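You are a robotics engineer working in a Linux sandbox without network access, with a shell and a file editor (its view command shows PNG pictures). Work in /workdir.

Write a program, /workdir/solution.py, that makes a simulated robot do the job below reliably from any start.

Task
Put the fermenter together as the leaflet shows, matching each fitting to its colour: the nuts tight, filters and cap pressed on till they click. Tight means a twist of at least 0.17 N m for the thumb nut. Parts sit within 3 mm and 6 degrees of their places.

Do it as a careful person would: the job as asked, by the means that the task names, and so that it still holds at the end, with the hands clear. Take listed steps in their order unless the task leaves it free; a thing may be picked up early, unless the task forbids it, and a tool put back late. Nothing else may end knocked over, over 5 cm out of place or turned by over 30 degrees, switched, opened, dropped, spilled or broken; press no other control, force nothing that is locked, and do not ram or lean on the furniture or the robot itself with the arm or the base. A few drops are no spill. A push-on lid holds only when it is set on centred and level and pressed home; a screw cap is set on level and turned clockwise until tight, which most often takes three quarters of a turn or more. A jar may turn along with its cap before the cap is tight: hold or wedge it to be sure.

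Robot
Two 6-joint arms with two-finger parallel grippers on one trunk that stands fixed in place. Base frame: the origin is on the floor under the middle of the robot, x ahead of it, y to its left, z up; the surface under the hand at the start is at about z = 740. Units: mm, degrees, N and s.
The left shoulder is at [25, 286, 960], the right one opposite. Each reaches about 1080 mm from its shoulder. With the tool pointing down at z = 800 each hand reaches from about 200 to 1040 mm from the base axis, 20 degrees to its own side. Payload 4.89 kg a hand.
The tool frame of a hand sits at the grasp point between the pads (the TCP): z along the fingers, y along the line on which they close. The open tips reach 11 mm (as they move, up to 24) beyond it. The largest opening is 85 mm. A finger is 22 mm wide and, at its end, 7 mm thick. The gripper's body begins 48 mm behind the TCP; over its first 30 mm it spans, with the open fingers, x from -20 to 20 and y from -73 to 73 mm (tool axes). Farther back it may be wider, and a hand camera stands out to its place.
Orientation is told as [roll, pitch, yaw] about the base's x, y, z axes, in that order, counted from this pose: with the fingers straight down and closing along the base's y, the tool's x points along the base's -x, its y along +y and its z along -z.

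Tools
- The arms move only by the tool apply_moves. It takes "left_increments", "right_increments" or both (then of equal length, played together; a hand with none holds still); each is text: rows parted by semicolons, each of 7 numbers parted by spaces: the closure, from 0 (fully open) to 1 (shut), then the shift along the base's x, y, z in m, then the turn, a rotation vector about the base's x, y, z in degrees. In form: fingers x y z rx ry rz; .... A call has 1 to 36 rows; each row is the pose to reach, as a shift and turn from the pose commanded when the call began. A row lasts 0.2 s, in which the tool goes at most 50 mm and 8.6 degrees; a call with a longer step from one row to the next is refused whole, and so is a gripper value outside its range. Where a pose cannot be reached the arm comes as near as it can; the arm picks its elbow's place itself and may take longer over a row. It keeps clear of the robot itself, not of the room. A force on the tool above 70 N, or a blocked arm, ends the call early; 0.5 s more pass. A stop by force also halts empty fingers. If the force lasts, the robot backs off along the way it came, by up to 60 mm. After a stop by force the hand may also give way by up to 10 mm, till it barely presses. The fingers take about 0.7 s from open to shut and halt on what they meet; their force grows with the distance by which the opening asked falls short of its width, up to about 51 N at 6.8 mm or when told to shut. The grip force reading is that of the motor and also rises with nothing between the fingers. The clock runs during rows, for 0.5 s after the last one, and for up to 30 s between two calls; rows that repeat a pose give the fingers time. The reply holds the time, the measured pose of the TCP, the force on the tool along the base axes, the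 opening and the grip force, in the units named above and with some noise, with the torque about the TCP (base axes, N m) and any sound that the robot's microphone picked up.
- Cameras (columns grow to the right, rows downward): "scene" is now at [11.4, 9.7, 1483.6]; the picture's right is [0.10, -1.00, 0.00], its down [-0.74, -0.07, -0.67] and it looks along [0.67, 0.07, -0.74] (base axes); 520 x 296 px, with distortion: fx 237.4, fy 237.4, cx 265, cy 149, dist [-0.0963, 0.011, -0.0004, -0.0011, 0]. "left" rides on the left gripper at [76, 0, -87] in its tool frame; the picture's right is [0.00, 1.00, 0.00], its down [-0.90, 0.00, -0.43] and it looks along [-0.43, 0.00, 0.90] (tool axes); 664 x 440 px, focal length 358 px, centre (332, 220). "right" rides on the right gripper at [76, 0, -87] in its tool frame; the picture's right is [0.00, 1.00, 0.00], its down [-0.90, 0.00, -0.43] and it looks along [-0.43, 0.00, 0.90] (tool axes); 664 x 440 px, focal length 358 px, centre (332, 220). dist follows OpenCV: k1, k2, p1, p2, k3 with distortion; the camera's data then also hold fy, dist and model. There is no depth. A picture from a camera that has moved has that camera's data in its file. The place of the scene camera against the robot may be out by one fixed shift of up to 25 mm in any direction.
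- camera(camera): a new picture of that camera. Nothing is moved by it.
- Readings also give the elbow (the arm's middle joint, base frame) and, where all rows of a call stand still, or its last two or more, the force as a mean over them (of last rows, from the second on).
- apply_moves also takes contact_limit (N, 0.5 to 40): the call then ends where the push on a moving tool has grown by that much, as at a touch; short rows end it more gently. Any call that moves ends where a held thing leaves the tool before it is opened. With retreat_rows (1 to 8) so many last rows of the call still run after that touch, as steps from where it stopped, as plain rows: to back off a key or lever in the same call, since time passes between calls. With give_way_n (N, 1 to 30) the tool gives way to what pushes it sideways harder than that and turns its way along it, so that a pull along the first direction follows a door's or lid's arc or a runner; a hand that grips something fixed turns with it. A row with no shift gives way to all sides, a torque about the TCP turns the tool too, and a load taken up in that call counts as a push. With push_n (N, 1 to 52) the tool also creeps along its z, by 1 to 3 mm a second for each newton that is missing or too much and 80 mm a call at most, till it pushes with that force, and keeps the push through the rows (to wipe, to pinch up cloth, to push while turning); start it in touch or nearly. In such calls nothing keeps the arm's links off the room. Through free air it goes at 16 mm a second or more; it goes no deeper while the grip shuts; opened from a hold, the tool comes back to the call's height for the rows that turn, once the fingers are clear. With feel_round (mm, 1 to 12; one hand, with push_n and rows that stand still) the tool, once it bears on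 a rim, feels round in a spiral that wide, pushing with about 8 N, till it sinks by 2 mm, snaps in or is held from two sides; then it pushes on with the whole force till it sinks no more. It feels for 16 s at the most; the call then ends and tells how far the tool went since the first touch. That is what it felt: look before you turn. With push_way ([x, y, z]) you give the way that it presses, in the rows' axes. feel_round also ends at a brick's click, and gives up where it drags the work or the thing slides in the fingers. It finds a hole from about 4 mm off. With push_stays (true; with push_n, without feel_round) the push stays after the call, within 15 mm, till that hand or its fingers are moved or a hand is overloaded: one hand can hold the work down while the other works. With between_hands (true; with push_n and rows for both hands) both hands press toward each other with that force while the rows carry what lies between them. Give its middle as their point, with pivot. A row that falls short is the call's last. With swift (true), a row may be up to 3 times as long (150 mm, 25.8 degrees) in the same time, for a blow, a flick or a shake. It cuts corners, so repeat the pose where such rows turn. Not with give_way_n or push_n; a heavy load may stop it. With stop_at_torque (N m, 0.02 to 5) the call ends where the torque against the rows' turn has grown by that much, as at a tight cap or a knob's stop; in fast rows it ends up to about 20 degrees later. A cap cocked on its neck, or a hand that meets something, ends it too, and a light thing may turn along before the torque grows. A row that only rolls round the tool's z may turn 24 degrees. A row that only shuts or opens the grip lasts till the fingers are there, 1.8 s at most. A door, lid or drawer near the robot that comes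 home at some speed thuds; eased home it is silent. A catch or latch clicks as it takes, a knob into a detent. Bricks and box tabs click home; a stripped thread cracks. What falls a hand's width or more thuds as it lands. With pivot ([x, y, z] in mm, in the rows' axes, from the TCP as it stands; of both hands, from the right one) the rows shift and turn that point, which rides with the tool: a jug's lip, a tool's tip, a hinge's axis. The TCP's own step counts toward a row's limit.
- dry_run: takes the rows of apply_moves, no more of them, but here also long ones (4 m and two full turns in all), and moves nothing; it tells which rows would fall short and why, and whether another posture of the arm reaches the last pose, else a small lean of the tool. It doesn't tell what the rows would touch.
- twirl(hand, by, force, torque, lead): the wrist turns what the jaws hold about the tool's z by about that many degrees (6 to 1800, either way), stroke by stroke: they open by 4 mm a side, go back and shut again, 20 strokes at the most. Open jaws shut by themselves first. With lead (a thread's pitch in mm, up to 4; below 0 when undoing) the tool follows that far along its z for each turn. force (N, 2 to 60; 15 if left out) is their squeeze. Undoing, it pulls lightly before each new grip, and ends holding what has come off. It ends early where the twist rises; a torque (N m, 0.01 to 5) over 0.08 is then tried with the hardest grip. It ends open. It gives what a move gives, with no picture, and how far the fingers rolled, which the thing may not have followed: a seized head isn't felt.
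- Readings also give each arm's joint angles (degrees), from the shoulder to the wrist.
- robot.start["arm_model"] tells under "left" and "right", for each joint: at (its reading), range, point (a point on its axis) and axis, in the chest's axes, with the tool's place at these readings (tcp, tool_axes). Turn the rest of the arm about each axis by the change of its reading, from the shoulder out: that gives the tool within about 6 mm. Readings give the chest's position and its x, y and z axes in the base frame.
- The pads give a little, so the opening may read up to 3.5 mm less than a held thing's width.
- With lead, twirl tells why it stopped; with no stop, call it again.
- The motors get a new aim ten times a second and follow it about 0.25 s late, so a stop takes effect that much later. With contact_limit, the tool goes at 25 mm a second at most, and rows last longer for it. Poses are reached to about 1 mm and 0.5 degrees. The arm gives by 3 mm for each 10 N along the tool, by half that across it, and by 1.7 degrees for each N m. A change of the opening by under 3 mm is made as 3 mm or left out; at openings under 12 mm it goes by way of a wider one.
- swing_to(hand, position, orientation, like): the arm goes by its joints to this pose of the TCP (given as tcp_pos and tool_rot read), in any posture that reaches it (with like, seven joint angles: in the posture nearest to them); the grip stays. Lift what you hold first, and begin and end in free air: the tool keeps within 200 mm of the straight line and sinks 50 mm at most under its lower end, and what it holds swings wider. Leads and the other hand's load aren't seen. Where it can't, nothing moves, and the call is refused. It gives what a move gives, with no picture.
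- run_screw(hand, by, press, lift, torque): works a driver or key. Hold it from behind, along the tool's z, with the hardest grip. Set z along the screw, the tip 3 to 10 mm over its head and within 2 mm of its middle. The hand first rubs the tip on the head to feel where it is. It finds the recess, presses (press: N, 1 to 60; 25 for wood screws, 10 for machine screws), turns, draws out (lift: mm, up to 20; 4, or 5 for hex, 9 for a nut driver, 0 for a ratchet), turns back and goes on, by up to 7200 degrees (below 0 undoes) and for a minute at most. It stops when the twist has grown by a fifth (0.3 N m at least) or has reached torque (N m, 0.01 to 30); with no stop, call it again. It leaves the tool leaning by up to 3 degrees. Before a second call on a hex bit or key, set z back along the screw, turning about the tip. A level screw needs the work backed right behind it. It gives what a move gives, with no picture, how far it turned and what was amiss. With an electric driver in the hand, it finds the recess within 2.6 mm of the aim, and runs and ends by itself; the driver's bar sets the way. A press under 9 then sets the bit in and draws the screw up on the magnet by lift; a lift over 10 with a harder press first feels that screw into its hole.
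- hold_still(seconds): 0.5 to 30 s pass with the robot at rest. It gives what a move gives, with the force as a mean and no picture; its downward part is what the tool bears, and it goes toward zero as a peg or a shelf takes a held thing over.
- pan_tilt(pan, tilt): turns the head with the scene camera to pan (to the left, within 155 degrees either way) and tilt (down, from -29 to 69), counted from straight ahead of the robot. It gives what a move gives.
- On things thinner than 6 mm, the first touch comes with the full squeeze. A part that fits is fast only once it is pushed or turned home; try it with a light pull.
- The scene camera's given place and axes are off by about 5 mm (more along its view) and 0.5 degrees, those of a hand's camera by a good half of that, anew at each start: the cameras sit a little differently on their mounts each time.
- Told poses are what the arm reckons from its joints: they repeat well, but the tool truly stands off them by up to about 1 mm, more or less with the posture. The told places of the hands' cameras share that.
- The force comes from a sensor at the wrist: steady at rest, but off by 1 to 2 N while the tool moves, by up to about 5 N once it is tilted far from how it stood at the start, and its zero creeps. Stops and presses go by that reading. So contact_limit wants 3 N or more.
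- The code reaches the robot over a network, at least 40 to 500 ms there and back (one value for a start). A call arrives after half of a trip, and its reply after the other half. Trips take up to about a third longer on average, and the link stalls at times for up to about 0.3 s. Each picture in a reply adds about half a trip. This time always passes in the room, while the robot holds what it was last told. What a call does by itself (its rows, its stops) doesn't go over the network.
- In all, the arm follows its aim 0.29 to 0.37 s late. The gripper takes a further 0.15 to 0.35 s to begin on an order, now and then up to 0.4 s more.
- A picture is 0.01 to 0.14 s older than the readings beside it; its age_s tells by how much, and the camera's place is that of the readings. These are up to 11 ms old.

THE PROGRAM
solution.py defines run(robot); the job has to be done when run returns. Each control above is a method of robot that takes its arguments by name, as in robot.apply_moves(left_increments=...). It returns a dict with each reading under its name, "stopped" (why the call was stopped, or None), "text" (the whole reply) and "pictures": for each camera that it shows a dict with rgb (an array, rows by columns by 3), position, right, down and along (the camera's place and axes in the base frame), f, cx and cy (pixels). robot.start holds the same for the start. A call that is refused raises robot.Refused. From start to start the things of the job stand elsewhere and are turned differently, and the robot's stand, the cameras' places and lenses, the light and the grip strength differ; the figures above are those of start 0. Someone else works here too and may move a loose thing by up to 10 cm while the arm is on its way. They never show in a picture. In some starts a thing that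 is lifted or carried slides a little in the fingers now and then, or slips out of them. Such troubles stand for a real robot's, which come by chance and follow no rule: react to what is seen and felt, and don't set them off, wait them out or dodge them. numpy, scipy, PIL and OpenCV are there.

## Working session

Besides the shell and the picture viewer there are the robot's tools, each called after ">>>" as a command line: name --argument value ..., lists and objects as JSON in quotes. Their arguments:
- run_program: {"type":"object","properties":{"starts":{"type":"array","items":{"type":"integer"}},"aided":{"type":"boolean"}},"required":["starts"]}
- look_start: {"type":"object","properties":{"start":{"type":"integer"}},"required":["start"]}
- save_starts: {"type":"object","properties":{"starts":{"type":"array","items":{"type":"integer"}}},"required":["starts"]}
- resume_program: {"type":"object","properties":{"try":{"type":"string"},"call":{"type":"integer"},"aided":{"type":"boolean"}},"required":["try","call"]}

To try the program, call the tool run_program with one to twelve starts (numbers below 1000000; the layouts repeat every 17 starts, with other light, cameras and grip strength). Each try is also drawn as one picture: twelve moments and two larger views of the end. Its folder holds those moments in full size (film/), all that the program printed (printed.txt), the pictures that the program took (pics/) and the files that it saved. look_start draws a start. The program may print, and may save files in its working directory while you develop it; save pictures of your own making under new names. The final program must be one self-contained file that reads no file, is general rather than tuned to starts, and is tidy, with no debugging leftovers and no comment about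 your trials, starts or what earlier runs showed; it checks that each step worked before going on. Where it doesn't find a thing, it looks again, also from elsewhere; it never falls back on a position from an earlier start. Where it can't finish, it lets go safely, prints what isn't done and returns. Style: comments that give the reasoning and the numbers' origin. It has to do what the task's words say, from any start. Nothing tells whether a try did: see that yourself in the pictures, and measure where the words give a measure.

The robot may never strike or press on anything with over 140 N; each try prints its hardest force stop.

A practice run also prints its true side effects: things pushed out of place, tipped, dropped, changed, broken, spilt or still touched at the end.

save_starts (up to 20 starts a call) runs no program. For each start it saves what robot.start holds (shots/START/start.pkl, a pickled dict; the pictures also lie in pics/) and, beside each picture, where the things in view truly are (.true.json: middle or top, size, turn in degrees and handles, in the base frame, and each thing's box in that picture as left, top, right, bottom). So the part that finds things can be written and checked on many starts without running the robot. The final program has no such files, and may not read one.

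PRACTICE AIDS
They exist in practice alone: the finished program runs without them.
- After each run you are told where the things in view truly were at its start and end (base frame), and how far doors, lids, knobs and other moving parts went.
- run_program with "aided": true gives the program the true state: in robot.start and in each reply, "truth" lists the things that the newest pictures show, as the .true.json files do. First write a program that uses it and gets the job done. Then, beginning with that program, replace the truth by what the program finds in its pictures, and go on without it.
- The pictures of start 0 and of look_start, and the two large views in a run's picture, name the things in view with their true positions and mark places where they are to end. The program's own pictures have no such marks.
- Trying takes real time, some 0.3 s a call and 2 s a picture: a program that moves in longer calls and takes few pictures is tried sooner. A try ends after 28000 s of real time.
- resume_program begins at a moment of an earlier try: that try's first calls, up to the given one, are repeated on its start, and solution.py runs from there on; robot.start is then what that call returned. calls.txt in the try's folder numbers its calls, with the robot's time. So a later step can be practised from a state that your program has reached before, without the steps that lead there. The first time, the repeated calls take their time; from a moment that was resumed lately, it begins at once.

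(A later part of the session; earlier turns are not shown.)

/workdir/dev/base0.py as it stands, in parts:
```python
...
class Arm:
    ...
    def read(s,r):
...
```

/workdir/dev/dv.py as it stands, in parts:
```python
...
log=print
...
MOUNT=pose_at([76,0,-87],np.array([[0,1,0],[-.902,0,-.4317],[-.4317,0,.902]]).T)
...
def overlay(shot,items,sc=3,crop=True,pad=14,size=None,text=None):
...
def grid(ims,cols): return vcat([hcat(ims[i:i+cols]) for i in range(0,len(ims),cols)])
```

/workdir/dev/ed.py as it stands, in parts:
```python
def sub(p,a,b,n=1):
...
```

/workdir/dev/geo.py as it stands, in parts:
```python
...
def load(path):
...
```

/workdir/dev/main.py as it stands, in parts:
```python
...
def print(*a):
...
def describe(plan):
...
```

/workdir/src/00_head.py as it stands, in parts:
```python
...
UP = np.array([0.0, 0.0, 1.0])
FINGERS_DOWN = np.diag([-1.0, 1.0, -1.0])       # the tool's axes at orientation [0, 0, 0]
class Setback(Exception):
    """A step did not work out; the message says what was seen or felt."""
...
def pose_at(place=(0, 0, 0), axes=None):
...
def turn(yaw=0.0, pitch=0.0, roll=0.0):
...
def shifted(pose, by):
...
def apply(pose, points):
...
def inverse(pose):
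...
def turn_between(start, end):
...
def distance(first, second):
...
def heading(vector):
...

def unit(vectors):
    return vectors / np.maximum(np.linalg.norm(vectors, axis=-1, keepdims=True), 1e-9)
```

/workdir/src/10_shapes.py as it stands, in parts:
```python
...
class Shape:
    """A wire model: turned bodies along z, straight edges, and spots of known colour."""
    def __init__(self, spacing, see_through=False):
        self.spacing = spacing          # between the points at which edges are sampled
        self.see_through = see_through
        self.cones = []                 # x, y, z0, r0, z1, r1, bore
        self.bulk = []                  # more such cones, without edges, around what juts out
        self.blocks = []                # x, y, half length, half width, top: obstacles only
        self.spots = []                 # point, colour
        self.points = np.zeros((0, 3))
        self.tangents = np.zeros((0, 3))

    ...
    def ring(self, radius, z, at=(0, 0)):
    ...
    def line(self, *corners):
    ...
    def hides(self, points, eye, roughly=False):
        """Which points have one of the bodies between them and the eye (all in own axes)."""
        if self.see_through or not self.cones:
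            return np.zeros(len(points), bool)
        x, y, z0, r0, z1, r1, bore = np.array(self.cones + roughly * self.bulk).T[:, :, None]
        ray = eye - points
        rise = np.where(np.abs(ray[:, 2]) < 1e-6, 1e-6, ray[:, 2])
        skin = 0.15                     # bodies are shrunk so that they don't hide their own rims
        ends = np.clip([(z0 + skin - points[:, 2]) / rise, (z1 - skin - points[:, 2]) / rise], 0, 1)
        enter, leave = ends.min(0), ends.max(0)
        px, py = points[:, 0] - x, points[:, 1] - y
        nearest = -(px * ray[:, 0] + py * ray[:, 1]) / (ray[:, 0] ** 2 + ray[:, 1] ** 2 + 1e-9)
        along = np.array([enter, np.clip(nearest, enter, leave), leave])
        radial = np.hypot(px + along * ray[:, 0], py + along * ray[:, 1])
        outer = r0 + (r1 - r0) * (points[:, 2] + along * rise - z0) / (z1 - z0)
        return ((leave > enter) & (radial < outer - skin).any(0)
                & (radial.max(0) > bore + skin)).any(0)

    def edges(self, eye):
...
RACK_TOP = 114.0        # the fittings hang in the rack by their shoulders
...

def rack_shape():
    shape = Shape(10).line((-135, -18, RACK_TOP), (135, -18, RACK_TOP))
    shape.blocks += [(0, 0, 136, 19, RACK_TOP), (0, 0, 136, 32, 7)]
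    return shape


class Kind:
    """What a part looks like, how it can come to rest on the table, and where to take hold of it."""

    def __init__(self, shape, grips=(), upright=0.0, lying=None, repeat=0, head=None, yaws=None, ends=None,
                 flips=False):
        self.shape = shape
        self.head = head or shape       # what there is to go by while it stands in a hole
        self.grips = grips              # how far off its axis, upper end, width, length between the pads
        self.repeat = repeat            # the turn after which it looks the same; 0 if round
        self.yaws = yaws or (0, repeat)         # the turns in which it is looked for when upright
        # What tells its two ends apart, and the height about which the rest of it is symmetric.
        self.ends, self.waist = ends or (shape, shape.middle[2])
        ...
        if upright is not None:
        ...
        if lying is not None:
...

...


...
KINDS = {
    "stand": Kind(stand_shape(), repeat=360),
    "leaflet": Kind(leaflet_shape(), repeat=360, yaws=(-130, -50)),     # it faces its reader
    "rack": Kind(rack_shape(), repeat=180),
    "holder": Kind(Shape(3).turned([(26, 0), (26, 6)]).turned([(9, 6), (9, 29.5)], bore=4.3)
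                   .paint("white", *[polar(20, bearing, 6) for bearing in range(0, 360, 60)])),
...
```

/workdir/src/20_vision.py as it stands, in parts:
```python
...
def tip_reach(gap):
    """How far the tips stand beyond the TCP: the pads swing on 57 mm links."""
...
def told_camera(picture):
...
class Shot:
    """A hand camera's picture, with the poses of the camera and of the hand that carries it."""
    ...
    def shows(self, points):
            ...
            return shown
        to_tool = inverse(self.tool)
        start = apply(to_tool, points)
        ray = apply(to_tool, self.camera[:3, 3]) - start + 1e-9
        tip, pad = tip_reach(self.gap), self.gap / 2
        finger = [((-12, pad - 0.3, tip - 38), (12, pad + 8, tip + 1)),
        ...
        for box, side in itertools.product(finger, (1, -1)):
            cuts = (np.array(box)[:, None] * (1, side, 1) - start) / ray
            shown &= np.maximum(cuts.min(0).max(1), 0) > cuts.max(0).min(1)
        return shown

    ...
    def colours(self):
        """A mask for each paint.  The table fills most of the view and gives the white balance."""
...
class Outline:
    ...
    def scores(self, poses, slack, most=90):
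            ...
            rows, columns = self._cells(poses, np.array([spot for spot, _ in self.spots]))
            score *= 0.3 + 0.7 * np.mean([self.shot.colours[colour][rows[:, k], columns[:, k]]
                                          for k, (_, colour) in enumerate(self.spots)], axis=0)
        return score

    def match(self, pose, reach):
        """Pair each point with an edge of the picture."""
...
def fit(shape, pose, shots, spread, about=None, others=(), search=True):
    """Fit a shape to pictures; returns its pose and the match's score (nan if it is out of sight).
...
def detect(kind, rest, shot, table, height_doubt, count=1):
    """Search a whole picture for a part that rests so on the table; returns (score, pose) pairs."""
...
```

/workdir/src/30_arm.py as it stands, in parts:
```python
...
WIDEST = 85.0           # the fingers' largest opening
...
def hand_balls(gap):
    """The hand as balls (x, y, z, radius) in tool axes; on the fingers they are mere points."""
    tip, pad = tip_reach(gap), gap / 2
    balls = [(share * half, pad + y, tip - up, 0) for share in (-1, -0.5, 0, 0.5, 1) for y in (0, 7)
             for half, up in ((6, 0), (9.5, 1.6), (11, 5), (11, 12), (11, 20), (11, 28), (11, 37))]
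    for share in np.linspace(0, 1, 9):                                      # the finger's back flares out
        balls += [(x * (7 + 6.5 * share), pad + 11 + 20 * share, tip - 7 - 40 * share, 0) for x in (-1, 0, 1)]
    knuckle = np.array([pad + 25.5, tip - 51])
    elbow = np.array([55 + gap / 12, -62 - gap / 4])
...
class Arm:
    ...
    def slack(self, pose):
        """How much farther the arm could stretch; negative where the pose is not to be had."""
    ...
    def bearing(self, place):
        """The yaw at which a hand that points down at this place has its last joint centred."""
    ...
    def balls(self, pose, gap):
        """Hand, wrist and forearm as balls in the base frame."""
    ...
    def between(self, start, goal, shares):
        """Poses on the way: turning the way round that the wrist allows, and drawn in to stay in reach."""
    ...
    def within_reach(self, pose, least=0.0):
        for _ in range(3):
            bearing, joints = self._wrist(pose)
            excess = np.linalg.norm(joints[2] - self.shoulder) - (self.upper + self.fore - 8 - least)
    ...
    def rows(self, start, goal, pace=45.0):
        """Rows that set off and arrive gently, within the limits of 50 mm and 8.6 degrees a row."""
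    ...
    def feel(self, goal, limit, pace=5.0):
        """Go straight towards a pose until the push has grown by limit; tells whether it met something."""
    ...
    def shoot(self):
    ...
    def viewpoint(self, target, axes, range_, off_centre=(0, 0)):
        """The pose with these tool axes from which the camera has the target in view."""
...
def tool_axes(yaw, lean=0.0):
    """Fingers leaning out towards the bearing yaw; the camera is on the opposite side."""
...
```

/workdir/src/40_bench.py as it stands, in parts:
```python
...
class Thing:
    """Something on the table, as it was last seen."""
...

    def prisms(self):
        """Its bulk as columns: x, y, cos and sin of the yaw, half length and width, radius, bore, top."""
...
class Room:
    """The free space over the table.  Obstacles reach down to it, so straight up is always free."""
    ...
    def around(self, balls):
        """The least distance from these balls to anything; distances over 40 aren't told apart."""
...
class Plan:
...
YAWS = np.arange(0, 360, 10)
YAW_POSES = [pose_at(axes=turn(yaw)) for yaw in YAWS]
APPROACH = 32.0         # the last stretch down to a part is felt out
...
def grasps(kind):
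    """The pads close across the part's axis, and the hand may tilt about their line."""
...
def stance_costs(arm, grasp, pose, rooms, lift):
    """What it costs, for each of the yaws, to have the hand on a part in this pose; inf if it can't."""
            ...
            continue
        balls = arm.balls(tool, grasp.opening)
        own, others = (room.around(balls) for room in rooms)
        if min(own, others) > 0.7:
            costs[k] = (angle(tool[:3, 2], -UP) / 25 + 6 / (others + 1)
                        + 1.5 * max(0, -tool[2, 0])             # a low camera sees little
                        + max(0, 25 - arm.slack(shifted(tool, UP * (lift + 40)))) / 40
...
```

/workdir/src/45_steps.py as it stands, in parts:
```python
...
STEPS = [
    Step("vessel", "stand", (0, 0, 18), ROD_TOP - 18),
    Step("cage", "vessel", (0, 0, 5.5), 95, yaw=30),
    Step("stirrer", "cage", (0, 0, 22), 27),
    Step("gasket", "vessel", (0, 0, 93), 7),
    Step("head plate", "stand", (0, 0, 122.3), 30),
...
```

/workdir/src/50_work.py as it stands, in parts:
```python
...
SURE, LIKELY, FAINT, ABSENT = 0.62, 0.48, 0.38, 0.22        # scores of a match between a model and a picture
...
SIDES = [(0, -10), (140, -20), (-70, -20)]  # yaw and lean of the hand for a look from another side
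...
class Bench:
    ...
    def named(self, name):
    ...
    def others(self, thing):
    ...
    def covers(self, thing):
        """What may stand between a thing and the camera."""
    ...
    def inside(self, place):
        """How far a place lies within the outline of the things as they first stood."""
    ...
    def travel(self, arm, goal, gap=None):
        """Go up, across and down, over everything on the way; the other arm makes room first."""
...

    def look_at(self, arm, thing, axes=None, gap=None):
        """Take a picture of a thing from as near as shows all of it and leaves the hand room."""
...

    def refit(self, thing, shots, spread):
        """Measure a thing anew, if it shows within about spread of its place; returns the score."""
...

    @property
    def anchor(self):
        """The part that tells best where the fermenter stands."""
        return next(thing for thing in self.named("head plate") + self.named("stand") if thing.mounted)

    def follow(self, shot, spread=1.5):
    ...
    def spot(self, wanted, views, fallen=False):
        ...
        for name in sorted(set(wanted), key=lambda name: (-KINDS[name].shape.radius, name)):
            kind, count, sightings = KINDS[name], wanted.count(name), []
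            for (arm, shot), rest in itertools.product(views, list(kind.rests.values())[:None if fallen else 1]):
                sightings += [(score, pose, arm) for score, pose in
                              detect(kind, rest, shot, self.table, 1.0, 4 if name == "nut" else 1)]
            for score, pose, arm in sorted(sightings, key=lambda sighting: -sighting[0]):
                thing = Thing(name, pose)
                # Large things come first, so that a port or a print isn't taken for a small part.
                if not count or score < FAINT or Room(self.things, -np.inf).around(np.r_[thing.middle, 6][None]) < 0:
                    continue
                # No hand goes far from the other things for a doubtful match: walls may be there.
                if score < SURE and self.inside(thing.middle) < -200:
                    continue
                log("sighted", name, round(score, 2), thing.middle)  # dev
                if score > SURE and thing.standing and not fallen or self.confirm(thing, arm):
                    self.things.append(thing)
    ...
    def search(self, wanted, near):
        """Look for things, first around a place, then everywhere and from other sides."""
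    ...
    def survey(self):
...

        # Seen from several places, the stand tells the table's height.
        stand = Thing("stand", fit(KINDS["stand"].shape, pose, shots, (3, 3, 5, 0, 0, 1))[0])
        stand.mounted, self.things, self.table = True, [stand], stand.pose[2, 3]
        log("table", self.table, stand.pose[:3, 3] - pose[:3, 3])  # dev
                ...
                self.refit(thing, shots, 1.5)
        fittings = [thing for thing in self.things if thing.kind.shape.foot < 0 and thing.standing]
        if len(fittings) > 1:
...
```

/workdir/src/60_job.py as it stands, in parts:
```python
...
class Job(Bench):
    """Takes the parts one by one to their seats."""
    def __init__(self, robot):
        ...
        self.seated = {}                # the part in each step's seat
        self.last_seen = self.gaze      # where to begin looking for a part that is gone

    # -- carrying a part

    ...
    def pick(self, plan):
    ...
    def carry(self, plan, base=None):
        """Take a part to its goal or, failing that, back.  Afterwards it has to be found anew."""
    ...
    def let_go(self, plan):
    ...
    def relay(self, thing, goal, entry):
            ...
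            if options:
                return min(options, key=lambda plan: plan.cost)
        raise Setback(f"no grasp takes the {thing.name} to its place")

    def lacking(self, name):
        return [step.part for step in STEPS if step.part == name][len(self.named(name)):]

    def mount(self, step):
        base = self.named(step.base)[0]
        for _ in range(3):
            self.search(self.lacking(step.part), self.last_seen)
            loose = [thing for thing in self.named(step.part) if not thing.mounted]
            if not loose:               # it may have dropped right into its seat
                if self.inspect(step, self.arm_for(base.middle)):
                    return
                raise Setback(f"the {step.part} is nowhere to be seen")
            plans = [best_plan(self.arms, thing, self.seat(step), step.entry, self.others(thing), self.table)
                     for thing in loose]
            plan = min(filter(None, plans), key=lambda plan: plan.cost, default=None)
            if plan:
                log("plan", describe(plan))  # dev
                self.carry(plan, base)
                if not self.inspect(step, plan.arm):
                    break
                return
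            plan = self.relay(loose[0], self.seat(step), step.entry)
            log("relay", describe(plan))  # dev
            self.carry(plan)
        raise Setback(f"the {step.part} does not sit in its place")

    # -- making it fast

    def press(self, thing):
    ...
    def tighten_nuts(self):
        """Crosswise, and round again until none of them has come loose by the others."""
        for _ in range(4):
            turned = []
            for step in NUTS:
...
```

```bash
cd /workdir && cat dev/tile.py | head -30; python3 dev/tile.py v/a.png 2 1 1 runs/017_start103/p0329.png runs/017_start103/p0334.png runs/017_start103/p0336.png runs/017_start107/p0500.png
```

```text
import sys,cv2,numpy as np,glob,os
# tile.py out cols scale flip files...
out,cols,sc,flip=sys.argv[1],int(sys.argv[2]),float(sys.argv[3]),int(sys.argv[4])
ims=[]
if os.path.exists(out): os.remove(out)
for f in sys.argv[5:]:
    crop=None
    if '@' in f: f,crop=f.split('@');crop=[int(x) for x in crop.split(',')]
    im=cv2.imread(f)
    if crop: im=im[crop[1]:crop[3],crop[0]:crop[2]]
    if flip: im=im[::-1,::-1].copy()
    im=cv2.resize(im,None,fx=sc,fy=sc,interpolation=cv2.INTER_CUBIC if sc>1 else cv2.INTER_AREA)
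    if f.endswith("png"): cv2.putText(im,os.path.basename(f)[:-4],(3,14),0,.5,(0,255,255),1)
    ims.append(im)
h=max(i.shape[0] for i in ims);w=max(i.shape[1] for i in ims)
ims=[cv2.copyMakeBorder(i,0,h-i.shape[0],0,w-i.shape[1],0) for i in ims]
while len(ims)%cols: ims.append(ims[0]*0)
cv2.imwrite(out,np.vstack([np.hstack(ims[i:i+cols]) for i in range(0,len(ims),cols)]))
```

View /workdir/v/a.png

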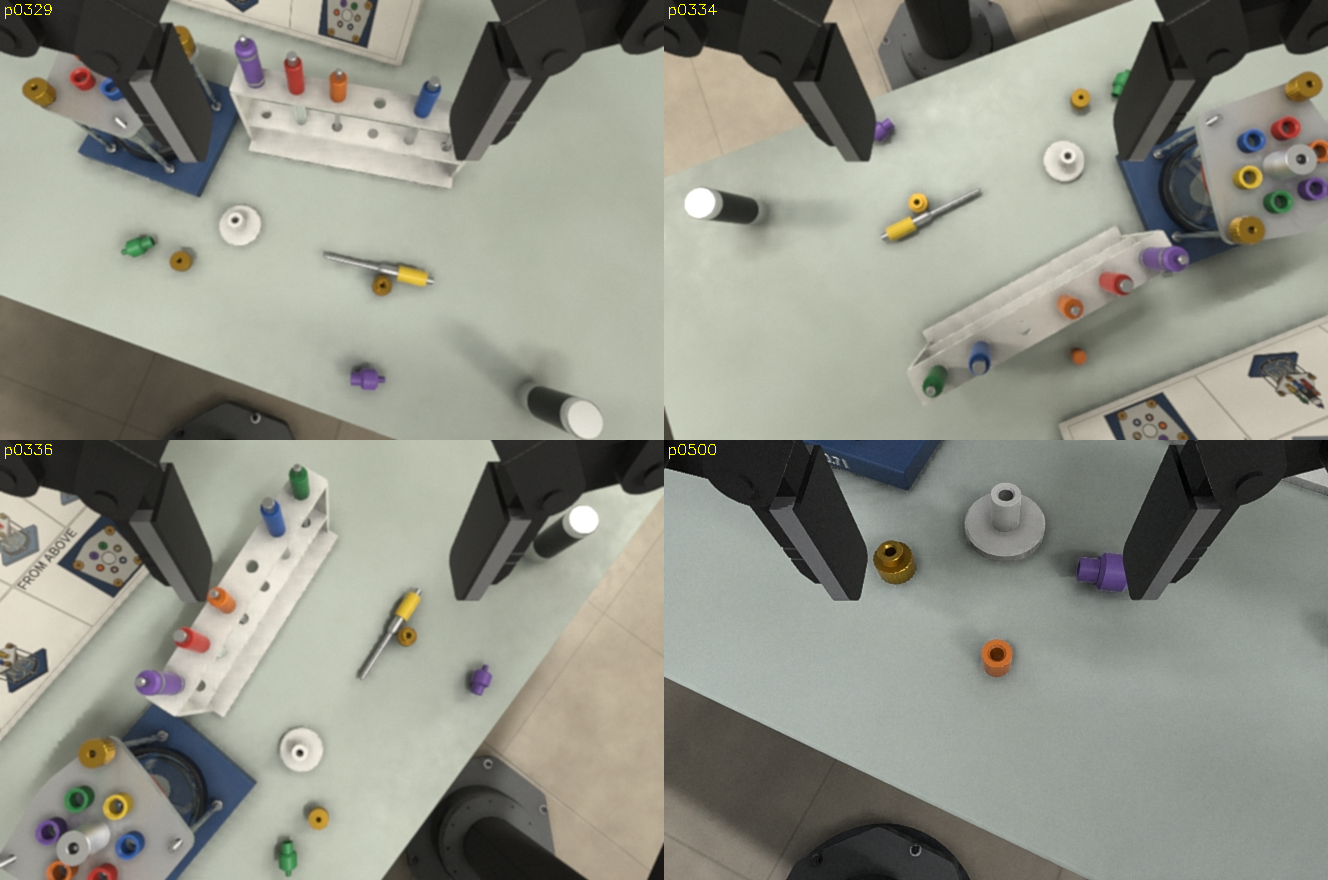

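```bash
cd /workdir/dev && cat dv.py | head -40; ls ../runs/017_start103/pics | head -5; ls ../runs/017_start103/pics | wc -l; python3 - <<'E'
import json
L=[json.loads(l) for l in open('../runs/017_start103/truth.txt')]
S={}
for n,t in L[:14]:
    for y in t:
        if 'nut' in y['name']: S[tuple(y['centre'])]=y['tilt']
print(S)
E
grep -A1 -E "^#(328|333|335) " ../runs/017_start103/raw.txt | cut -c1-200
```

```text
import glob,sys,json,pickle,time,os
HERE=os.path.dirname(os.path.abspath(__file__))
for f in sorted(glob.glob(HERE+'/../src/*.py')): exec(compile(open(f).read(),f,'exec'))
from geo import load,hcat,vcat
log=print
show=lambda *a:None
np.set_printoptions(precision=2,suppress=True,linewidth=170)
MOUNT=pose_at([76,0,-87],np.array([[0,1,0],[-.902,0,-.4317],[-.4317,0,.902]]).T)
def mkshot(p,gap=85):
    c=told_camera(p);s=Shot(p,c,c@inverse(MOUNT),gap);s.rgb=p['rgb'];return s
def overlay(shot,items,sc=3,crop=True,pad=14,size=None,text=None):
    im=np.clip(getattr(shot,'rgb',shot.image),0,255).astype(np.uint8)[:,:,::-1]
    px=[];cols=[]
    for it in items:
        v=Outline(it[0],it[1],shot,it[2] if len(it)>2 else ())
        if not len(v.points): continue
        v.match(it[1],2.0);m=v.misses(it[1])
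        px.append(v.pixels(it[1]));cols+=[(0,255,0) if abs(a)<0.7 and w>0 else (0,0,255) if w>0 else (255,0,255) for a,w in zip(m,v.weights)]
    px=np.vstack(px) if px else np.array([[0,0],[663,439.]])
    lo=np.maximum(px.min(0)-pad,0).astype(int) if crop else np.array([0,0]);hi=np.minimum(px.max(0)+pad,shot.size).astype(int) if crop else shot.size
    if size: sc=size/max(hi-lo)
    im=cv2.resize(im[lo[1]:hi[1],lo[0]:hi[0]],None,fx=sc,fy=sc,interpolation=cv2.INTER_CUBIC)
    for p,c in zip(px,cols): cv2.circle(im,tuple(np.rint((p-lo+.5)*sc-.5).astype(int)),1 if sc>1.3 else 0,c,-1)
    im=im[::-1,::-1].copy()
    if text: cv2.putText(im,text,(2,12),0,.42,(0,255,255),1)
    return im
def grid(ims,cols): return vcat([hcat(ims[i:i+cols]) for i in range(0,len(ims),cols)])
000_left.json
000_left.png
000_right.json
000_right.png
000_scene.json
546
{(608.0, -252.0, 753.0): 0, (532.0, -131.0, 753.0): 0, (461.0, -148.0, 753.0): 0}
#328 apply_moves {'right_increments': '13 rows .. 0.00000 -0.12813 -0.23592 0.03019 -1.51287 4.81532 -16.47490'}
time_s: 901.5 | tcp_pos: [570.6, -200.9, 1077.8] | tool_rot: [-0.1, 9.9, 9.2] | contact_force: [-0.6, 0.0, 0.2] | mean force: [-0.47, 0.04, 0.12] | ft_torque: [0.0, -0.07, 0.0] | finger_gap: 85.2 | gr
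--
#333 apply_moves {'right_increments': '4 rows .. 0.00000 -0.00394 -0.00469 0.00346 -0.16952 -0.27193 2.70613'}
time_s: 913.7 | tcp_pos: [621.4, -192.6, 1077.9] | tool_rot: [-0.1, 20.1, 149.3] | contact_force: [-0.2, -1.0, -1.4] | mean force: [-0.27, -1.03, -1.19] | ft_torque: [0.15, -0.04, -0.01] | finger_gap:
--
#335 apply_moves {'right_increments': '36 rows .. 0.00000 0.00414 -0.00236 -0.00006 0.07804 -0.00346 -210.04082'}
time_s: 922.8 | tcp_pos: [625.9, -195.1, 1077.7] | tool_rot: [-0.1, 20.1, -60.9] | contact_force: [-1.2, -0.7, 0.4] | mean force: [-1.17, -0.55, 0.48] | ft_torque: [0.04, -0.18, -0.03] | finger_gap: 8
```

```bash
cd /workdir/dev && cat > pic.py <<'E'
from dv import *
def picture(run,call):
    """the stored picture of this call as a Shot (pads-calibrated camera)"""
    ref=cv2.imread(f'../runs/{run}/p{call:04d}.png')
    calls=sorted(int(os.path.basename(f)[1:5]) for f in glob.glob(f'../runs/{run}/p[0-9]*.png'))
    files=sorted((f for f in glob.glob(f'../runs/{run}/pics/*.png') if not os.path.basename(f).startswith('000')),key=lambda f:int(os.path.basename(f).split('_')[0]))
    f=files[calls.index(call)];side=f.split('_')[-1][:-4]
    p=json.load(open(f[:-4]+'.json'));p['rgb']=ref[:,:,::-1]
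    import re
    raw=open(f'../runs/{run}/raw.txt').read();gap=float(re.findall(r'finger_gap: ([0-9.]+)',raw[:raw.index(f'\n#{call} ')])[-1])
    off=np.array([float(x) for x in re.search(f'calibrated {side} [0-9.]+ \\[(.*)\\]',open(f'../runs/{run}/log.txt').read()).group(1).split()])
    c=told_camera(p);tool=c@inverse(MOUNT);s=Shot(p,tool@shifted(MOUNT,off),tool,gap);s.rgb=p['rgb'];return s
E
cat > t24.py <<'E'
from pic import *
K=KINDS['temperature probe'];ims=[]
for c in (329,334,336):
    s=picture('017_start103',c)
    r=detect(K,K.rests['lying'],s,742.7,1.0,2)
    print(c,[(round(a,2),apply(p,K.shape.middle)) for a,p in r])
    best=max(((*fit(K.shape,pose_at((577,-256,742.7),turn(y))@K.rests['lying'],[s],(4,4,1,0,0,4))[::-1],) for y in range(-110,-70,5)),key=lambda a:a[0])
    print(best[0],apply(best[1],K.shape.middle), s.colours['yellow'].sum())
    ims.append(overlay(s,[(K.shape,best[1])],size=440))
cv2.imwrite('../v/a.png',grid(ims,3))
E
python3 t24.py
```

```text
329 [(0.53, array([824.21,  35.03, 751.82])), (0.45, array([847.84,  23.28, 751.88]))]
0.5231754779815674 [ 575.05 -256.51  751.54] 1669
334 [(0.57, array([ 574.1 , -256.92,  751.53])), (0.36, array([770.32,  19.15, 751.53]))]
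0.57320636510849 [ 574.13 -256.99  751.6 ] 2723
336 [(0.52, array([ 575.71, -257.06,  751.59])), (0.37, array([771.09,  12.83, 751.55]))]
0.5269315242767334 [ 574.92 -256.66  751.61] 2194
```

View /workdir/v/a.png

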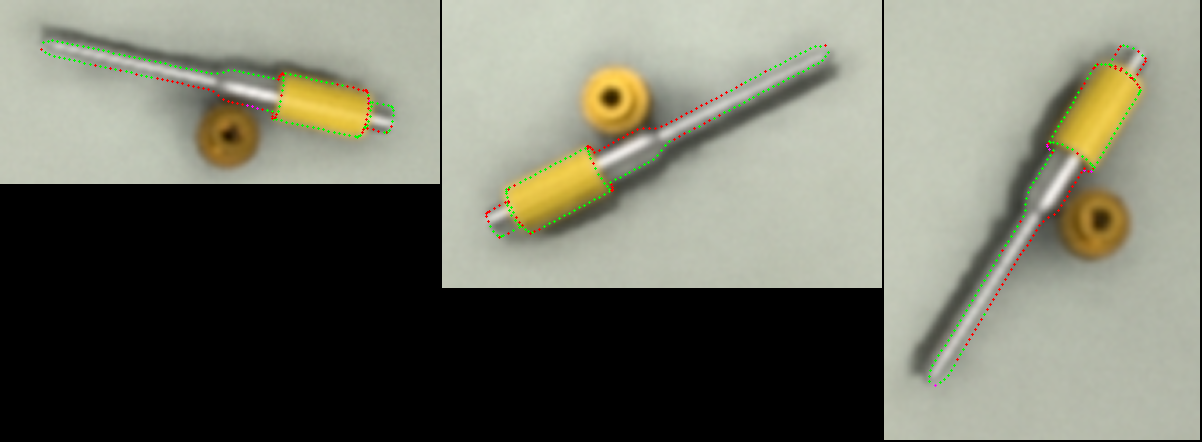

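```bash
cd /workdir/dev && cat t9.py; cat > t25.py <<'E'
from dv import *
import types
d=pickle.load(open('../runs/017_start146/state15.pkl','rb'))
for n,p,m in d['things']:
    if not m or n=='stand': print(n,p[:3,3],round(heading(p[:3,0])))
print(d['table'])
E
python3 t25.py; cd ..; python3 dev/tile.py v/a.png 1 2 0 runs/017_start146/pics/000_scene.png
```

```text
from dv import *
from multiprocessing import Pool
NAMES={'fermenter stand':'stand','glass vessel':'vessel','baffle cage':'cage','stirrer motor':'motor','thumb nut':'nut','pipe cap':'cap','stirrer holder':'holder'}
class R: pass
def world(s):
    st=pickle.load(open(f'../shots/{s}/start.pkl','rb'));r=R();r.start=st
    job=Job(r);seen={}
    for q in os.listdir('../shots'):
      if int(q)%17==s%17 and (int(q) in (95,112,129))==(s in (95,112,129)):
        for f in sorted(glob.glob(f'../shots/{q}/**/*.true.json',recursive=True)):
          for t in json.load(open(f))['things']: seen[(t['name'],round(t['centre'][0]),round(t['centre'][1]))]=t
    tz=[t for t in json.load(open(f'../shots/{s}/pics/000_scene.true.json'))['things'] if 'stand' in t['name']][0]['foot_top_z'][0];T=[]
    for t in seen.values():
        n=NAMES.get(t['name'],t['name'])
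        if n=='leaflet': T.append(Thing(n,pose_at((*t['centre'][:2],tz),turn(t['yaw']))@pose_at((0,-75,0))))
        elif n in KINDS: T.append(Thing(n,pose_at((*t['centre'][:2],tz),turn(t['yaw']+{'cage':30,'stirrer':-90}.get(n,0)))@list(KINDS[n].rests.values())[0]))
    T.append(rack_under([t for t in T if t.kind.shape.foot<0]))
    job.things,job.table=T,tz;job.outline=cv2.convexHull(np.float32([t.pose[:2,3] for t in T]))
    return job
def short(p): return 'NONE' if not p else '%s%d/%.0f'%(p.arm.side[0],round(angle(p.grasp.pose[:3,2],-UP)),p.cost)
def one(s):
    job=world(s);out=[];t0=time.time()
    for step in STEPS:
        c=[t for t in job.named(step.part) if not t.mounted]
        if not c: continue
        th=c[0];goal=job.seat(step)
        p=best_plan(job.arms,th,goal,step.entry,job.others(th),job.table)
        if not p:
            try: q=job.relay(th,goal,step.entry)
            except Setback: q=None
        out.append(step.part[:4]+':'+(short(p) if p else 'via '+short(q)))
        th.pose=goal;th.mounted=True
    return s,' '.join(out),round(time.time()-t0)
if __name__=='__main__':
  for r in Pool(2).imap(one,list(map(int,sys.argv[1:]))): print(*r)
stand [863.76  49.85 733.51] 20
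leaflet [1003.67   78.05  733.44] -92
holder [719.8  -71.7  733.69] 0
motor [ 811.86 -184.58  734.08] 0
cap [ 998.65 -317.28  733.84] 0
air filter [ 603.6  -257.14  743.9 ] 175
exhaust filter [ 736.97 -356.21  744.  ] 130
rack [ 912.94 -226.78  733.87] -83
733.8977410174903
```

View /workdir/v/a.png

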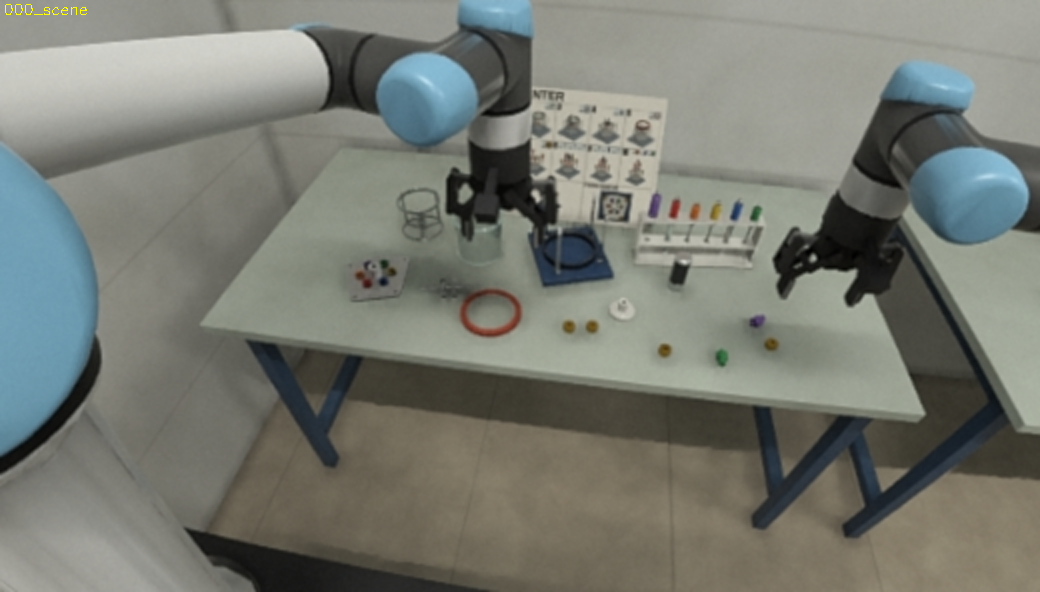

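```bash
cd /workdir/dev && cat > st.py <<'E'
from dv import *
class R: pass
def state(run,k,saved):
    d=pickle.load(open(f'../runs/{run}/state{k:02d}.pkl','rb'));r=R();r.start={**pickle.load(open(f'../shots/{saved}/start.pkl','rb')),**d['start']};job=Job(r)
    job.table,job.outline=d['table'],d['outline']
    for n,p,m in d['things']: job.things.append(Thing(n,p));job.things[-1].mounted=m
    job.seated={STEPS[a]:job.things[b] for a,b in d['seated'].items()}
    for a,v in zip(job.arms,d['arms']): a.told_mount,a.mount,a.aim,a.asked_gap=v
    return job
E
cat > t25.py <<'E'
from st import *
job=state('017_start146',15,10);cap=job.named('cap')[0];arm=job.arms[1]
crowd=Room(job.others(cap),-np.inf);out=[]
print(arm.length,arm.link,arm.offset,arm.upper+arm.fore)
for tilt in range(-60,61,5):
  for yaw in range(-180,180,5):
    axes=tool_axes(yaw,tilt);tool=pose_at(cap.pose[:3,3]+UP*12.5-axes@[0,0,tip_reach(16)-4.5],axes)
    b=arm.balls(tool,23);c=crowd.around(b)
    s=arm.slack(shifted(tool,UP*32))
    if s>-8 and c>-12: out.append((min(c,s),tilt,yaw,round(c,1),round(s,1),b[np.argmin([crowd.around(x[None]) for x in b])][3],round(Room([cap],job.table).around(b),1)))
for o in sorted(out)[::-1][:22]: print(o[1:])
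E
python3 t25.py
```

```text
242.02111000000002 99.92223000000007 133.91774999999998 817.0570519187568
(10, 45, -4.4, np.float64(6.2), np.float64(6.5), 3.5)
(60, 80, -5.9, np.float64(9.0), np.float64(6.5), -21.3)
(-60, -100, -5.9, np.float64(9.0), np.float64(6.5), 2.9)
(10, 40, -6.9, np.float64(8.6), np.float64(23.0), 3.5)
(10, 50, -6.9, np.float64(3.5), np.float64(6.5), 3.5)
(55, 80, -7.1, np.float64(9.7), np.float64(6.5), -9.4)
(-55, -100, -7.1, np.float64(9.7), np.float64(6.5), 3.1)
(15, 40, -7.6, np.float64(26.7), np.float64(6.5), 3.5)
(60, 75, -9.0, np.float64(29.8), np.float64(6.5), -21.3)
(-60, -105, -9.0, np.float64(29.8), np.float64(6.5), 2.9)
(10, 55, -9.1, np.float64(0.5), np.float64(6.5), 3.5)
(45, 80, -9.7, np.float64(8.4), np.float64(6.5), 3.5)
(-45, -100, -9.7, np.float64(8.4), np.float64(6.5), 3.5)
(-10, -125, -10.2, np.float64(0.5), np.float64(18.0), 3.5)
(15, 45, -10.2, np.float64(23.2), np.float64(6.5), 3.5)
(15, 35, -10.3, np.float64(29.8), np.float64(23.0), 3.5)
(-10, 135, -10.7, np.float64(-1.1), np.float64(6.5), 3.5)
(10, 60, -10.8, np.float64(-2.7), np.float64(6.5), 3.5)
(-10, -120, -10.8, np.float64(-2.7), np.float64(6.5), 3.5)
(50, 80, -10.9, np.float64(9.5), np.float64(6.5), 2.4)
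(-50, -100, -10.9, np.float64(9.5), np.float64(6.5), 3.4)
(-10, 140, -10.9, np.float64(1.9), np.float64(18.0), 3.5)
```

```bash
cd /workdir/runs && cat 017_start146/truth.txt | python3 -c "
import sys,json
S={}
for l in sys.stdin:
    n,t=json.loads(l)
    for x in t:
        if 'rack' in x['name'] or 'cap' in x['name'] or 'holder' in x['name']: S.setdefault(str(x),n)
for k,v in S.items(): print(v,k[:260])
" | head; grep -ho '"name": "[a-z ]*"' 017_start*/truth.txt | sort | uniq -c | awk '{$2="";printf "%s;",$0}'
```

```text
1115  "acidity probe";68  "air filter";939  "air pipe";1115  "baffle cage";1115  "exhaust cooler";207  "exhaust filter";1115  "fermenter stand";1115  "gasket";1115  "glass vessel";1115  "head plate";65  "leaflet";927  "oxygen probe";19  "pipe cap";109  "probe holder";949  "sampling pipe";117  "stirrer holder";997  "stirrer motor";1115  "stirrer";924  "temperature probe";3246  "thumb nut";
```

```bash
cd /workdir/runs && for s in 146 112 103 111 109 107; do cat 017_start$s/truth.txt | python3 -c "
import sys,json
S={}
for l in sys.stdin:
    n,t=json.loads(l)
    for x in t:
        if 'probe holder' in x['name']: S.setdefault(str(x),n)
for k,v in S.items(): print($s,v,k[:260])
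" | head -3; done; grep -l "probe holder" ../shots/*/pics/*.true.json | head -3; cd 017_start146; grep -E "sighted cap|refit cap" log.txt | head -3; ls o*cap* | head; cd ../..; python3 dev/tile.py v/a.png 2 1 1 runs/017_start146/p00{22,24,26,28}.png 2>&1 | tail -1; ls runs/017_start146/p00[123]*
```

```text
112 28 {'name': 'probe holder', 'centre': [485.0, -805.0, 807.0], 'size': [270.0, 62.0, 114.0], 'yaw': -128.0, 'tilt': 0, 'foot_top_z': [750.0, 864.0]}
[25 50s] sighted cap 0.64 [ 998.9 -317.1  742.7]
[35 111s]   refit cap 0.46 [-0.2 -0.1  0.1] [0. 0. 0.]
o0035_011_cap.jpg
TypeError: 'NoneType' object is not subscriptable
runs/017_start146/p0010.png
runs/017_start146/p0012.png
runs/017_start146/p0014.png
runs/017_start146/p0016.png
runs/017_start146/p0019.png
runs/017_start146/p0021.png
runs/017_start146/p0023.png
runs/017_start146/p0025.png
runs/017_start146/p0028.png
runs/017_start146/p0031.png
runs/017_start146/p0033.png
runs/017_start146/p0035.png
runs/017_start146/p0038.png
```

```bash
cd /workdir/dev && cat > t25.py <<'E'
from st import *
job=state('017_start146',15,10);cap=job.named('cap')[0];arm=job.arms[1]
crowd=Room(job.others(cap),-np.inf)
for roll in (-20,-10,0,10,20):
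 out=[]
 for across in (-6,0,6):
  for tilt in [*range(-60,-19,10),*range(-16,17,2),*range(20,61,10)]:
   for yaw in range(-180,180,5):
    axes=turn(yaw,-tilt,roll)@FINGERS_DOWN;tool=pose_at(cap.pose[:3,3]+UP*13-axes@[across,0,tip_reach(16)-4.5],axes)
    s=arm.slack(shifted(tool,UP*10))
    if s<0: continue
    b=arm.balls(tool,23);c=crowd.around(b)
    if c>-12: out.append((c,tilt,yaw,across,round(c,1),round(float(s),1),float(b[np.argmin([crowd.around(x[None]) for x in b])][3]),round(Room([cap],job.table).around(b),1)))
 print(roll)
 for o in sorted(out)[::-1][:4]: print(o[1:])
E
python3 t25.py; cd ..;  python3 dev/tile.py v/a.png 2 1 1 runs/017_start146/p00{23,25}.png
```

```text
-20
(-20, -150, 0, 0.0, 7.5, 44.0, 1.2)
(-20, -150, -6, -0.2, 2.6, 18.0, 1.7)
(30, 115, -6, -2.6, 5.5, 6.5, -2.5)
(-16, -155, 6, -3.4, 8.3, 18.0, -0.3)
-10
(-20, -135, -6, -3.9, 5.2, 6.5, 2.8)
(-60, -110, 0, -4.3, 1.1, 6.5, 1.8)
(50, 95, 0, -4.7, 1.5, 6.5, 1.8)
(50, 95, -6, -4.8, 0.5, 6.5, -2.8)
0
(12, 45, 6, -2.1, 9.9, 6.5, 3.5)
(8, 45, 0, -2.2, 0.7, 23.0, 3.5)
(10, 50, 6, -2.6, 0.7, 6.5, 3.5)
(10, 45, 6, -3.7, 3.0, 23.0, 3.5)
10
(16, 35, 6, 3.3, 5.7, 44.0, 2.7)
(14, 35, 0, 2.2, 3.3, 44.0, 2.7)
(12, 35, -6, -0.0, 0.8, 6.5, 2.7)
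(14, 30, 0, -1.3, 9.5, 23.0, 2.7)
20
(20, 30, 6, 3.7, 2.6, 44.0, 1.7)
(16, 25, 0, 1.1, 3.0, 44.0, 1.4)
(16, 20, 6, 0.4, 7.0, 23.0, 1.6)
(14, 20, 0, 0.1, 4.6, 44.0, 1.4)
```

View /workdir/v/a.png

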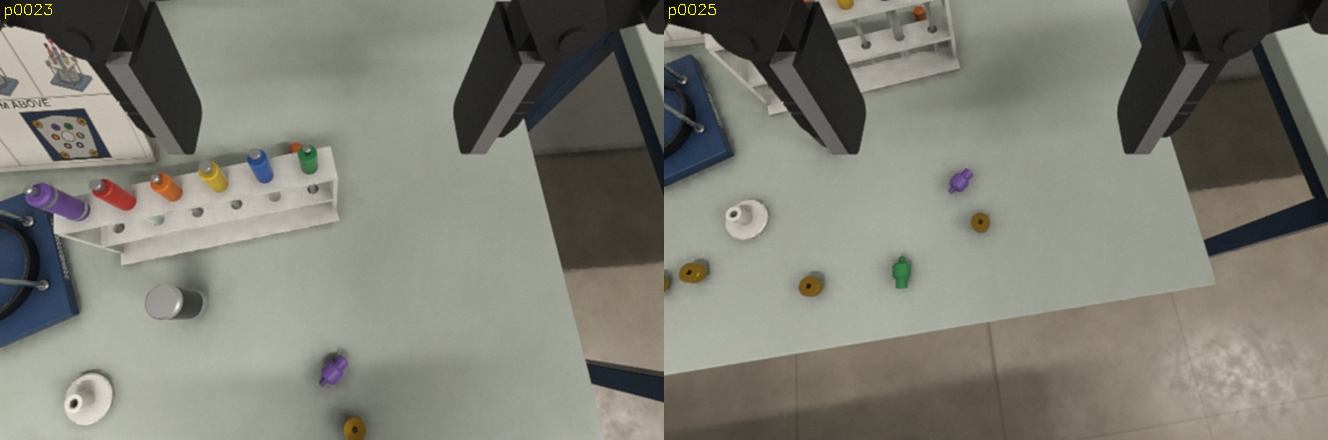

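```bash
cd /workdir && cp -r src src_run017 && cd dev && cat > e1.py <<'E'
from ed import *
# --- shapes
sub('src/00_head.py','''def unit(vectors):
    return vectors / np.maximum(np.linalg.norm(vectors, axis=-1, keepdims=True), 1e-9)
''','''def unit(vectors):
    return vectors / np.maximum(np.linalg.norm(vectors, axis=-1, keepdims=True), 1e-9)


def behind_box(points, eye, corners):
    """Which points have the box with these two opposite corners between them and the eye."""
    cuts = (np.array(corners)[:, None] - points) / (eye - points + 1e-9)
    return np.maximum(cuts.min(0).max(1), 0) < np.minimum(cuts.max(0).min(1), 1)
''')
sub('src/20_vision.py','''        to_tool = inverse(self.tool)
        start = apply(to_tool, points)
        ray = apply(to_tool, self.camera[:3, 3]) - start + 1e-9
''','''        points, eye = (apply(inverse(self.tool), places) for places in (points, self.camera[:3, 3]))
''')
sub('src/20_vision.py','''            cuts = (np.array(box)[:, None] * (1, side, 1) - start) / ray
            shown &= np.maximum(cuts.min(0).max(1), 0) > cuts.max(0).min(1)
''','''            shown &= ~behind_box(points, eye, np.array(box) * (1, side, 1))
''')
sub('src/10_shapes.py','''half width, top: obstacles only''','''half width, top; without edges, too''')
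sub('src/10_shapes.py','''        if self.see_through or not self.cones:
            return np.zeros(len(points), bool)
''','''        hidden = np.zeros(len(points), bool)
        for x, y, length, width, top in roughly * self.blocks:
            hidden |= behind_box(points, eye, [(x - length, y - width, 0), (x + length, y + width, top - 2)])
        if self.see_through or not self.cones:
            return hidden
''')
sub('src/10_shapes.py','''        return ((leave > enter) & (radial < outer - skin).any(0)
                & (radial.max(0) > bore + skin)).any(0)
''','''        return hidden | ((leave > enter) & (radial < outer - skin).any(0) & (radial.max(0) > bore + skin)).any(0)
''')
between('src/10_shapes.py','def rack_shape():','class Kind:','''def rack_shape():
    shape = Shape(3).line(*[(x, y, RACK_TOP) for x, y in ((-135, -18), (135, -18), (135, 18), (-135, 18), (-135, -18))])
    for k in range(6):
        shape.ring(6.5, RACK_TOP, (45 * (k - 2.5), 0))
    shape.blocks += [(0, 0, 137, 20, RACK_TOP), (0, 0, 136, 32, 7)]
    return shape


''')
sub('src/10_shapes.py','''Kind(rack_shape(), repeat=180)''','''Kind(rack_shape(), [(0, RACK_TOP, 36, 16)], repeat=180)''')
sub('src/20_vision.py','''            score *= 0.3 + 0.7 * np.mean([self.shot.colours[colour][rows[:, k], columns[:, k]]
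                                          for k, (_, colour) in enumerate(self.spots)], axis=0)
''','''            wrong = sum(~self.shot.colours[colour][rows[:, k], columns[:, k]] for k, (_, colour) in enumerate(self.spots))
            score *= 1 - 0.7 * wrong / max(len(self.spots), len(self.shape.spots) / 2)  # a few may just be covered
''')
# --- hand
sub('src/30_arm.py','''for y in (0, 7)
''','''for y in (0, 3.5, 7)
''')
sub('src/30_arm.py','''        balls += [(x * (7 + 6.5 * share), pad + 11 + 20 * share, tip - 7 - 40 * share, 0) for x in (-1, 0, 1)]
''','''        balls += [(x * (7 + 6.5 * share), pad + 11 + 20 * share, tip - 7 - 40 * share, 0) for x in across]
''')
sub('src/30_arm.py','''    tip, pad = tip_reach(gap), gap / 2
    balls = [(share * half, pad + y, tip - up, 0) for share in (-1, -0.5, 0, 0.5, 1) for y''','''    tip, pad, across = tip_reach(gap), gap / 2, np.linspace(-1, 1, 5)       # no rod fits between the points
    balls = [(x * half, pad + y, tip - up, 0) for x in across for y''')
sub('src/40_bench.py','''        balls = arm.balls(tool, grasp.opening)
        own, others = (room.around(balls) for room in rooms)
''','''        balls = arm.balls(tool, grasp.opening)
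        own, others = (room.around(balls) for room in rooms)
        if min(own, others) > 0.7:                              # nor may a neighbour get between the pads
            others = min(others, rooms[1].around(arm.balls(tool, max(0, grasp.width - 2))))
''')
# --- looking
between('src/50_work.py','''    def look_at(self''','''    def refit(self''','''    def hidden(self, thing, eye):
        return any(shape.hides(apply(inverse(pose), [thing.middle]), apply(inverse(pose), eye), roughly=True)[0]
                   for shape, pose in self.covers(thing))

    def look_at(self, arm, thing, axes=None, gap=None):
        """Take a picture of a thing from as near as shows all of it and leaves the hand room."""
        if gap is None:                 # so the fingers hide least
            gap = WIDEST if thing.kind.shape.radius < 30 else 0
        room, poses = Room(self.things, self.table), []
        choices = [tool_axes(arm.bearing(thing.middle) + yaw, lean) for yaw, lean in [(0, -5), (70, -20), *SIDES[1:]]]
        for axes in choices if axes is None else [axes]:
            pose = arm.viewpoint(thing.middle, axes, 185 + 1.2 * thing.kind.shape.radius)
            while room.around(arm.balls(arm.within_reach(pose), gap)) < 25:
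                pose = shifted(pose, 10 * UP - 10 * axes @ arm.mount[:3, 2])
            poses.append(arm.within_reach(pose))
        self.travel(arm, min(poses, key=lambda pose: self.hidden(thing, (pose @ arm.mount)[:3, 3])), gap)
        return arm.shoot()

''')
between('src/50_work.py','''            kind, count, sightings = KINDS''','''                log("sighted"''','''            kind, count, sightings = KINDS[name], wanted.count(name), []
            rests = list(kind.rests.values())[:None if fallen else 1]
            for (arm, shot), rest in itertools.product(views, rests):
                for score, pose in detect(kind, rest, shot, self.table, 1.0, 4 if name == "nut" else 1 + fallen):
                    thing = Thing(name, pose)
                    # No hand goes far from the other things for a doubtful match: walls may be there.
                    near = self.inside(thing.middle) > -200 or score > SURE and rest is rests[0]
                    if score > FAINT and near and not self.hidden(thing, shot.camera[:3, 3]):
                        sightings.append((score, thing, arm))
            for score, thing, arm in sorted(sightings, key=lambda sighting: -sighting[0]):
                # Large things come first, so that a port or a print isn't taken for a small part.
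                if not count or Room(self.things, -np.inf).around(np.r_[thing.middle, 2][None]) < 0:
                    continue
''')
sub('src/50_work.py','''        # Seen from several places, the stand tells the table's height.
        stand = Thing("stand", fit(KINDS["stand"].shape, pose, shots, (3, 3, 5, 0, 0, 1))[0])
''','''        # Seen from several places, the stand tells the table's height, and which are its wide rods.
        fits = [fit(KINDS["stand"].shape, pose @ pose_at(axes=turn(yaw)), shots, (3, 3, 5, 0, 0, 2))
                for yaw in (0, 90, 180, 270)]
        log("stand", [round(score, 2) for _, score in fits])  # dev
        stand = Thing("stand", max(fits, key=lambda match: match[1])[0])
''')
# --- rack
sub('src/60_job.py','''                return min(options, key=lambda plan: plan.cost)
        raise Setback(f"no grasp takes the {thing.name} to its place")
''','''                return min(options, key=lambda plan: plan.cost)
        return None

    def make_room(self, thing):
        """Draw the rack off a part that it keeps the hand from, by less than the 5 cm allowed."""
        rack = next((rack for rack in self.named("rack") if distance(rack.pose, thing.pose) < 220), None)
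        plans = []
        if rack and not self.rack_moved:
            rooms = Room([rack], self.table), Room(self.others(rack), -np.inf)
            for arm, grasp in itertools.product(self.arms, grasps(rack.kind)):
                costs = grasp.cost + stance_costs(arm, grasp, rack.pose, rooms, APPROACH)
                plans += [Plan(costs[k], rack, arm, replace(grasp, pose=YAW_POSES[k] @ grasp.pose), rack.pose, 0)
                          for k in np.flatnonzero((YAWS % 180 == 0) & np.isfinite(costs))]
        if not plans:
            raise Setback(f"no grasp takes the {thing.name} to its place")
        plan = min(plans, key=lambda plan: plan.cost)
        log("make room", describe(plan))  # dev
        arm, riders = plan.arm, [rack] + [other for other in self.things if other.racked]
        away = -np.sign(apply(inverse(rack.pose), thing.middle)[1]) * rack.pose[:3, 1]
        front = np.c_[apply(rack.pose, np.linspace((-135, 0, 0), (135, 0, 0), 40)) + 31 * away, np.full(40, 3)]
        room = Room([other for other in self.things if other not in riders], -np.inf)
        way = next((way for way in range(0, 40, 2) if room.around(front + (*way * away, 0)) < 0), 40)
        self.pick(plan)
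        before, self.rack_moved, arm.load = arm.pose, True, None
        for leg, limit in ((4 * UP, 20), (way * away, 10), (-15 * UP, 10)):
            arm.feel(shifted(arm.aim, leg), limit, pace=2)
            log("  rack", (arm.pose - before)[:3, 3], arm.force, arm.gap)  # dev
        for rider in riders:
            rider.pose = shifted(rider.pose, (arm.pose - before)[:3, 3] * (1, 1, 0))
        self.let_go(plan)
''')
sub('src/60_job.py','''            log("relay", describe(plan))  # dev
            self.carry(plan)
''','''            if plan:
                log("relay", describe(plan))  # dev
                self.carry(plan)
            else:
                self.make_room(loose[0])
''')
sub('src/60_job.py','''        for _ in range(3):
            self.search(self.lacking''','''        for _ in range(4):
            self.search(self.lacking''')
sub('src/60_job.py','''        self.last_seen = self.gaze      # where to begin looking for a part that is gone
''','''        self.last_seen = self.gaze      # where to begin looking for a part that is gone
        self.rack_moved = False
''')
sub('src/40_bench.py','''    def prisms(self):''','''    @property
    def racked(self):
        return self.kind.shape.foot < 0 and self.standing and not self.mounted

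    def prisms(self):''')
sub('src/50_work.py','''if thing.kind.shape.foot < 0 and thing.standing]''','''if thing.racked]''')
E
python3 e1.py && cat ed.py && cat > t26.py <<'E'
from pic import *
from st import state
ims=[]
job=state('017_start146',15,10);rack=job.named('rack')[0]
import re
calls=[int(m) for m in re.findall(r'\[(\d+) \d+s\]   refit air pipe',open('../runs/017_start146/log.txt').read())];print(calls)
for c in [23]+calls[1:3]:
    s=picture('017_start146',c)
    p,sc=fit(rack.kind.shape,rack.pose,[s],(4,4,.8,0,0,4));print(sc,(p-rack.pose)[:3,3],turn_between(rack.pose,p))
    ims.append(overlay(s,[(rack.kind.shape,p)],size=500))
cv2.imwrite('../v/a.png',grid(ims,3))
E
python3 t26.py
```

```text
def sub(p,a,b,n=1):
    p='/workdir/'+p;s=open(p).read(); assert s.count(a)>=1,(p,a); open(p,'w').write(s.replace(a,b) if n==0 else s.replace(a,b,n))
def between(p,a,b,new):
    p='/workdir/'+p;s=open(p).read();i=s.index(a);j=s.index(b,i) if b else len(s);open(p,'w').write(s[:i]+new+s[j:])
[35, 560, 562]
0.5089341402053833 [-1.08  0.14 -0.07] [0.   0.   0.05]
0.7476365566253662 [ 0.03  0.73 -0.4 ] [0.   0.   0.33]
0.5613892078399658 [-1.29  0.72 -0.16] [0.   0.   0.81]
```

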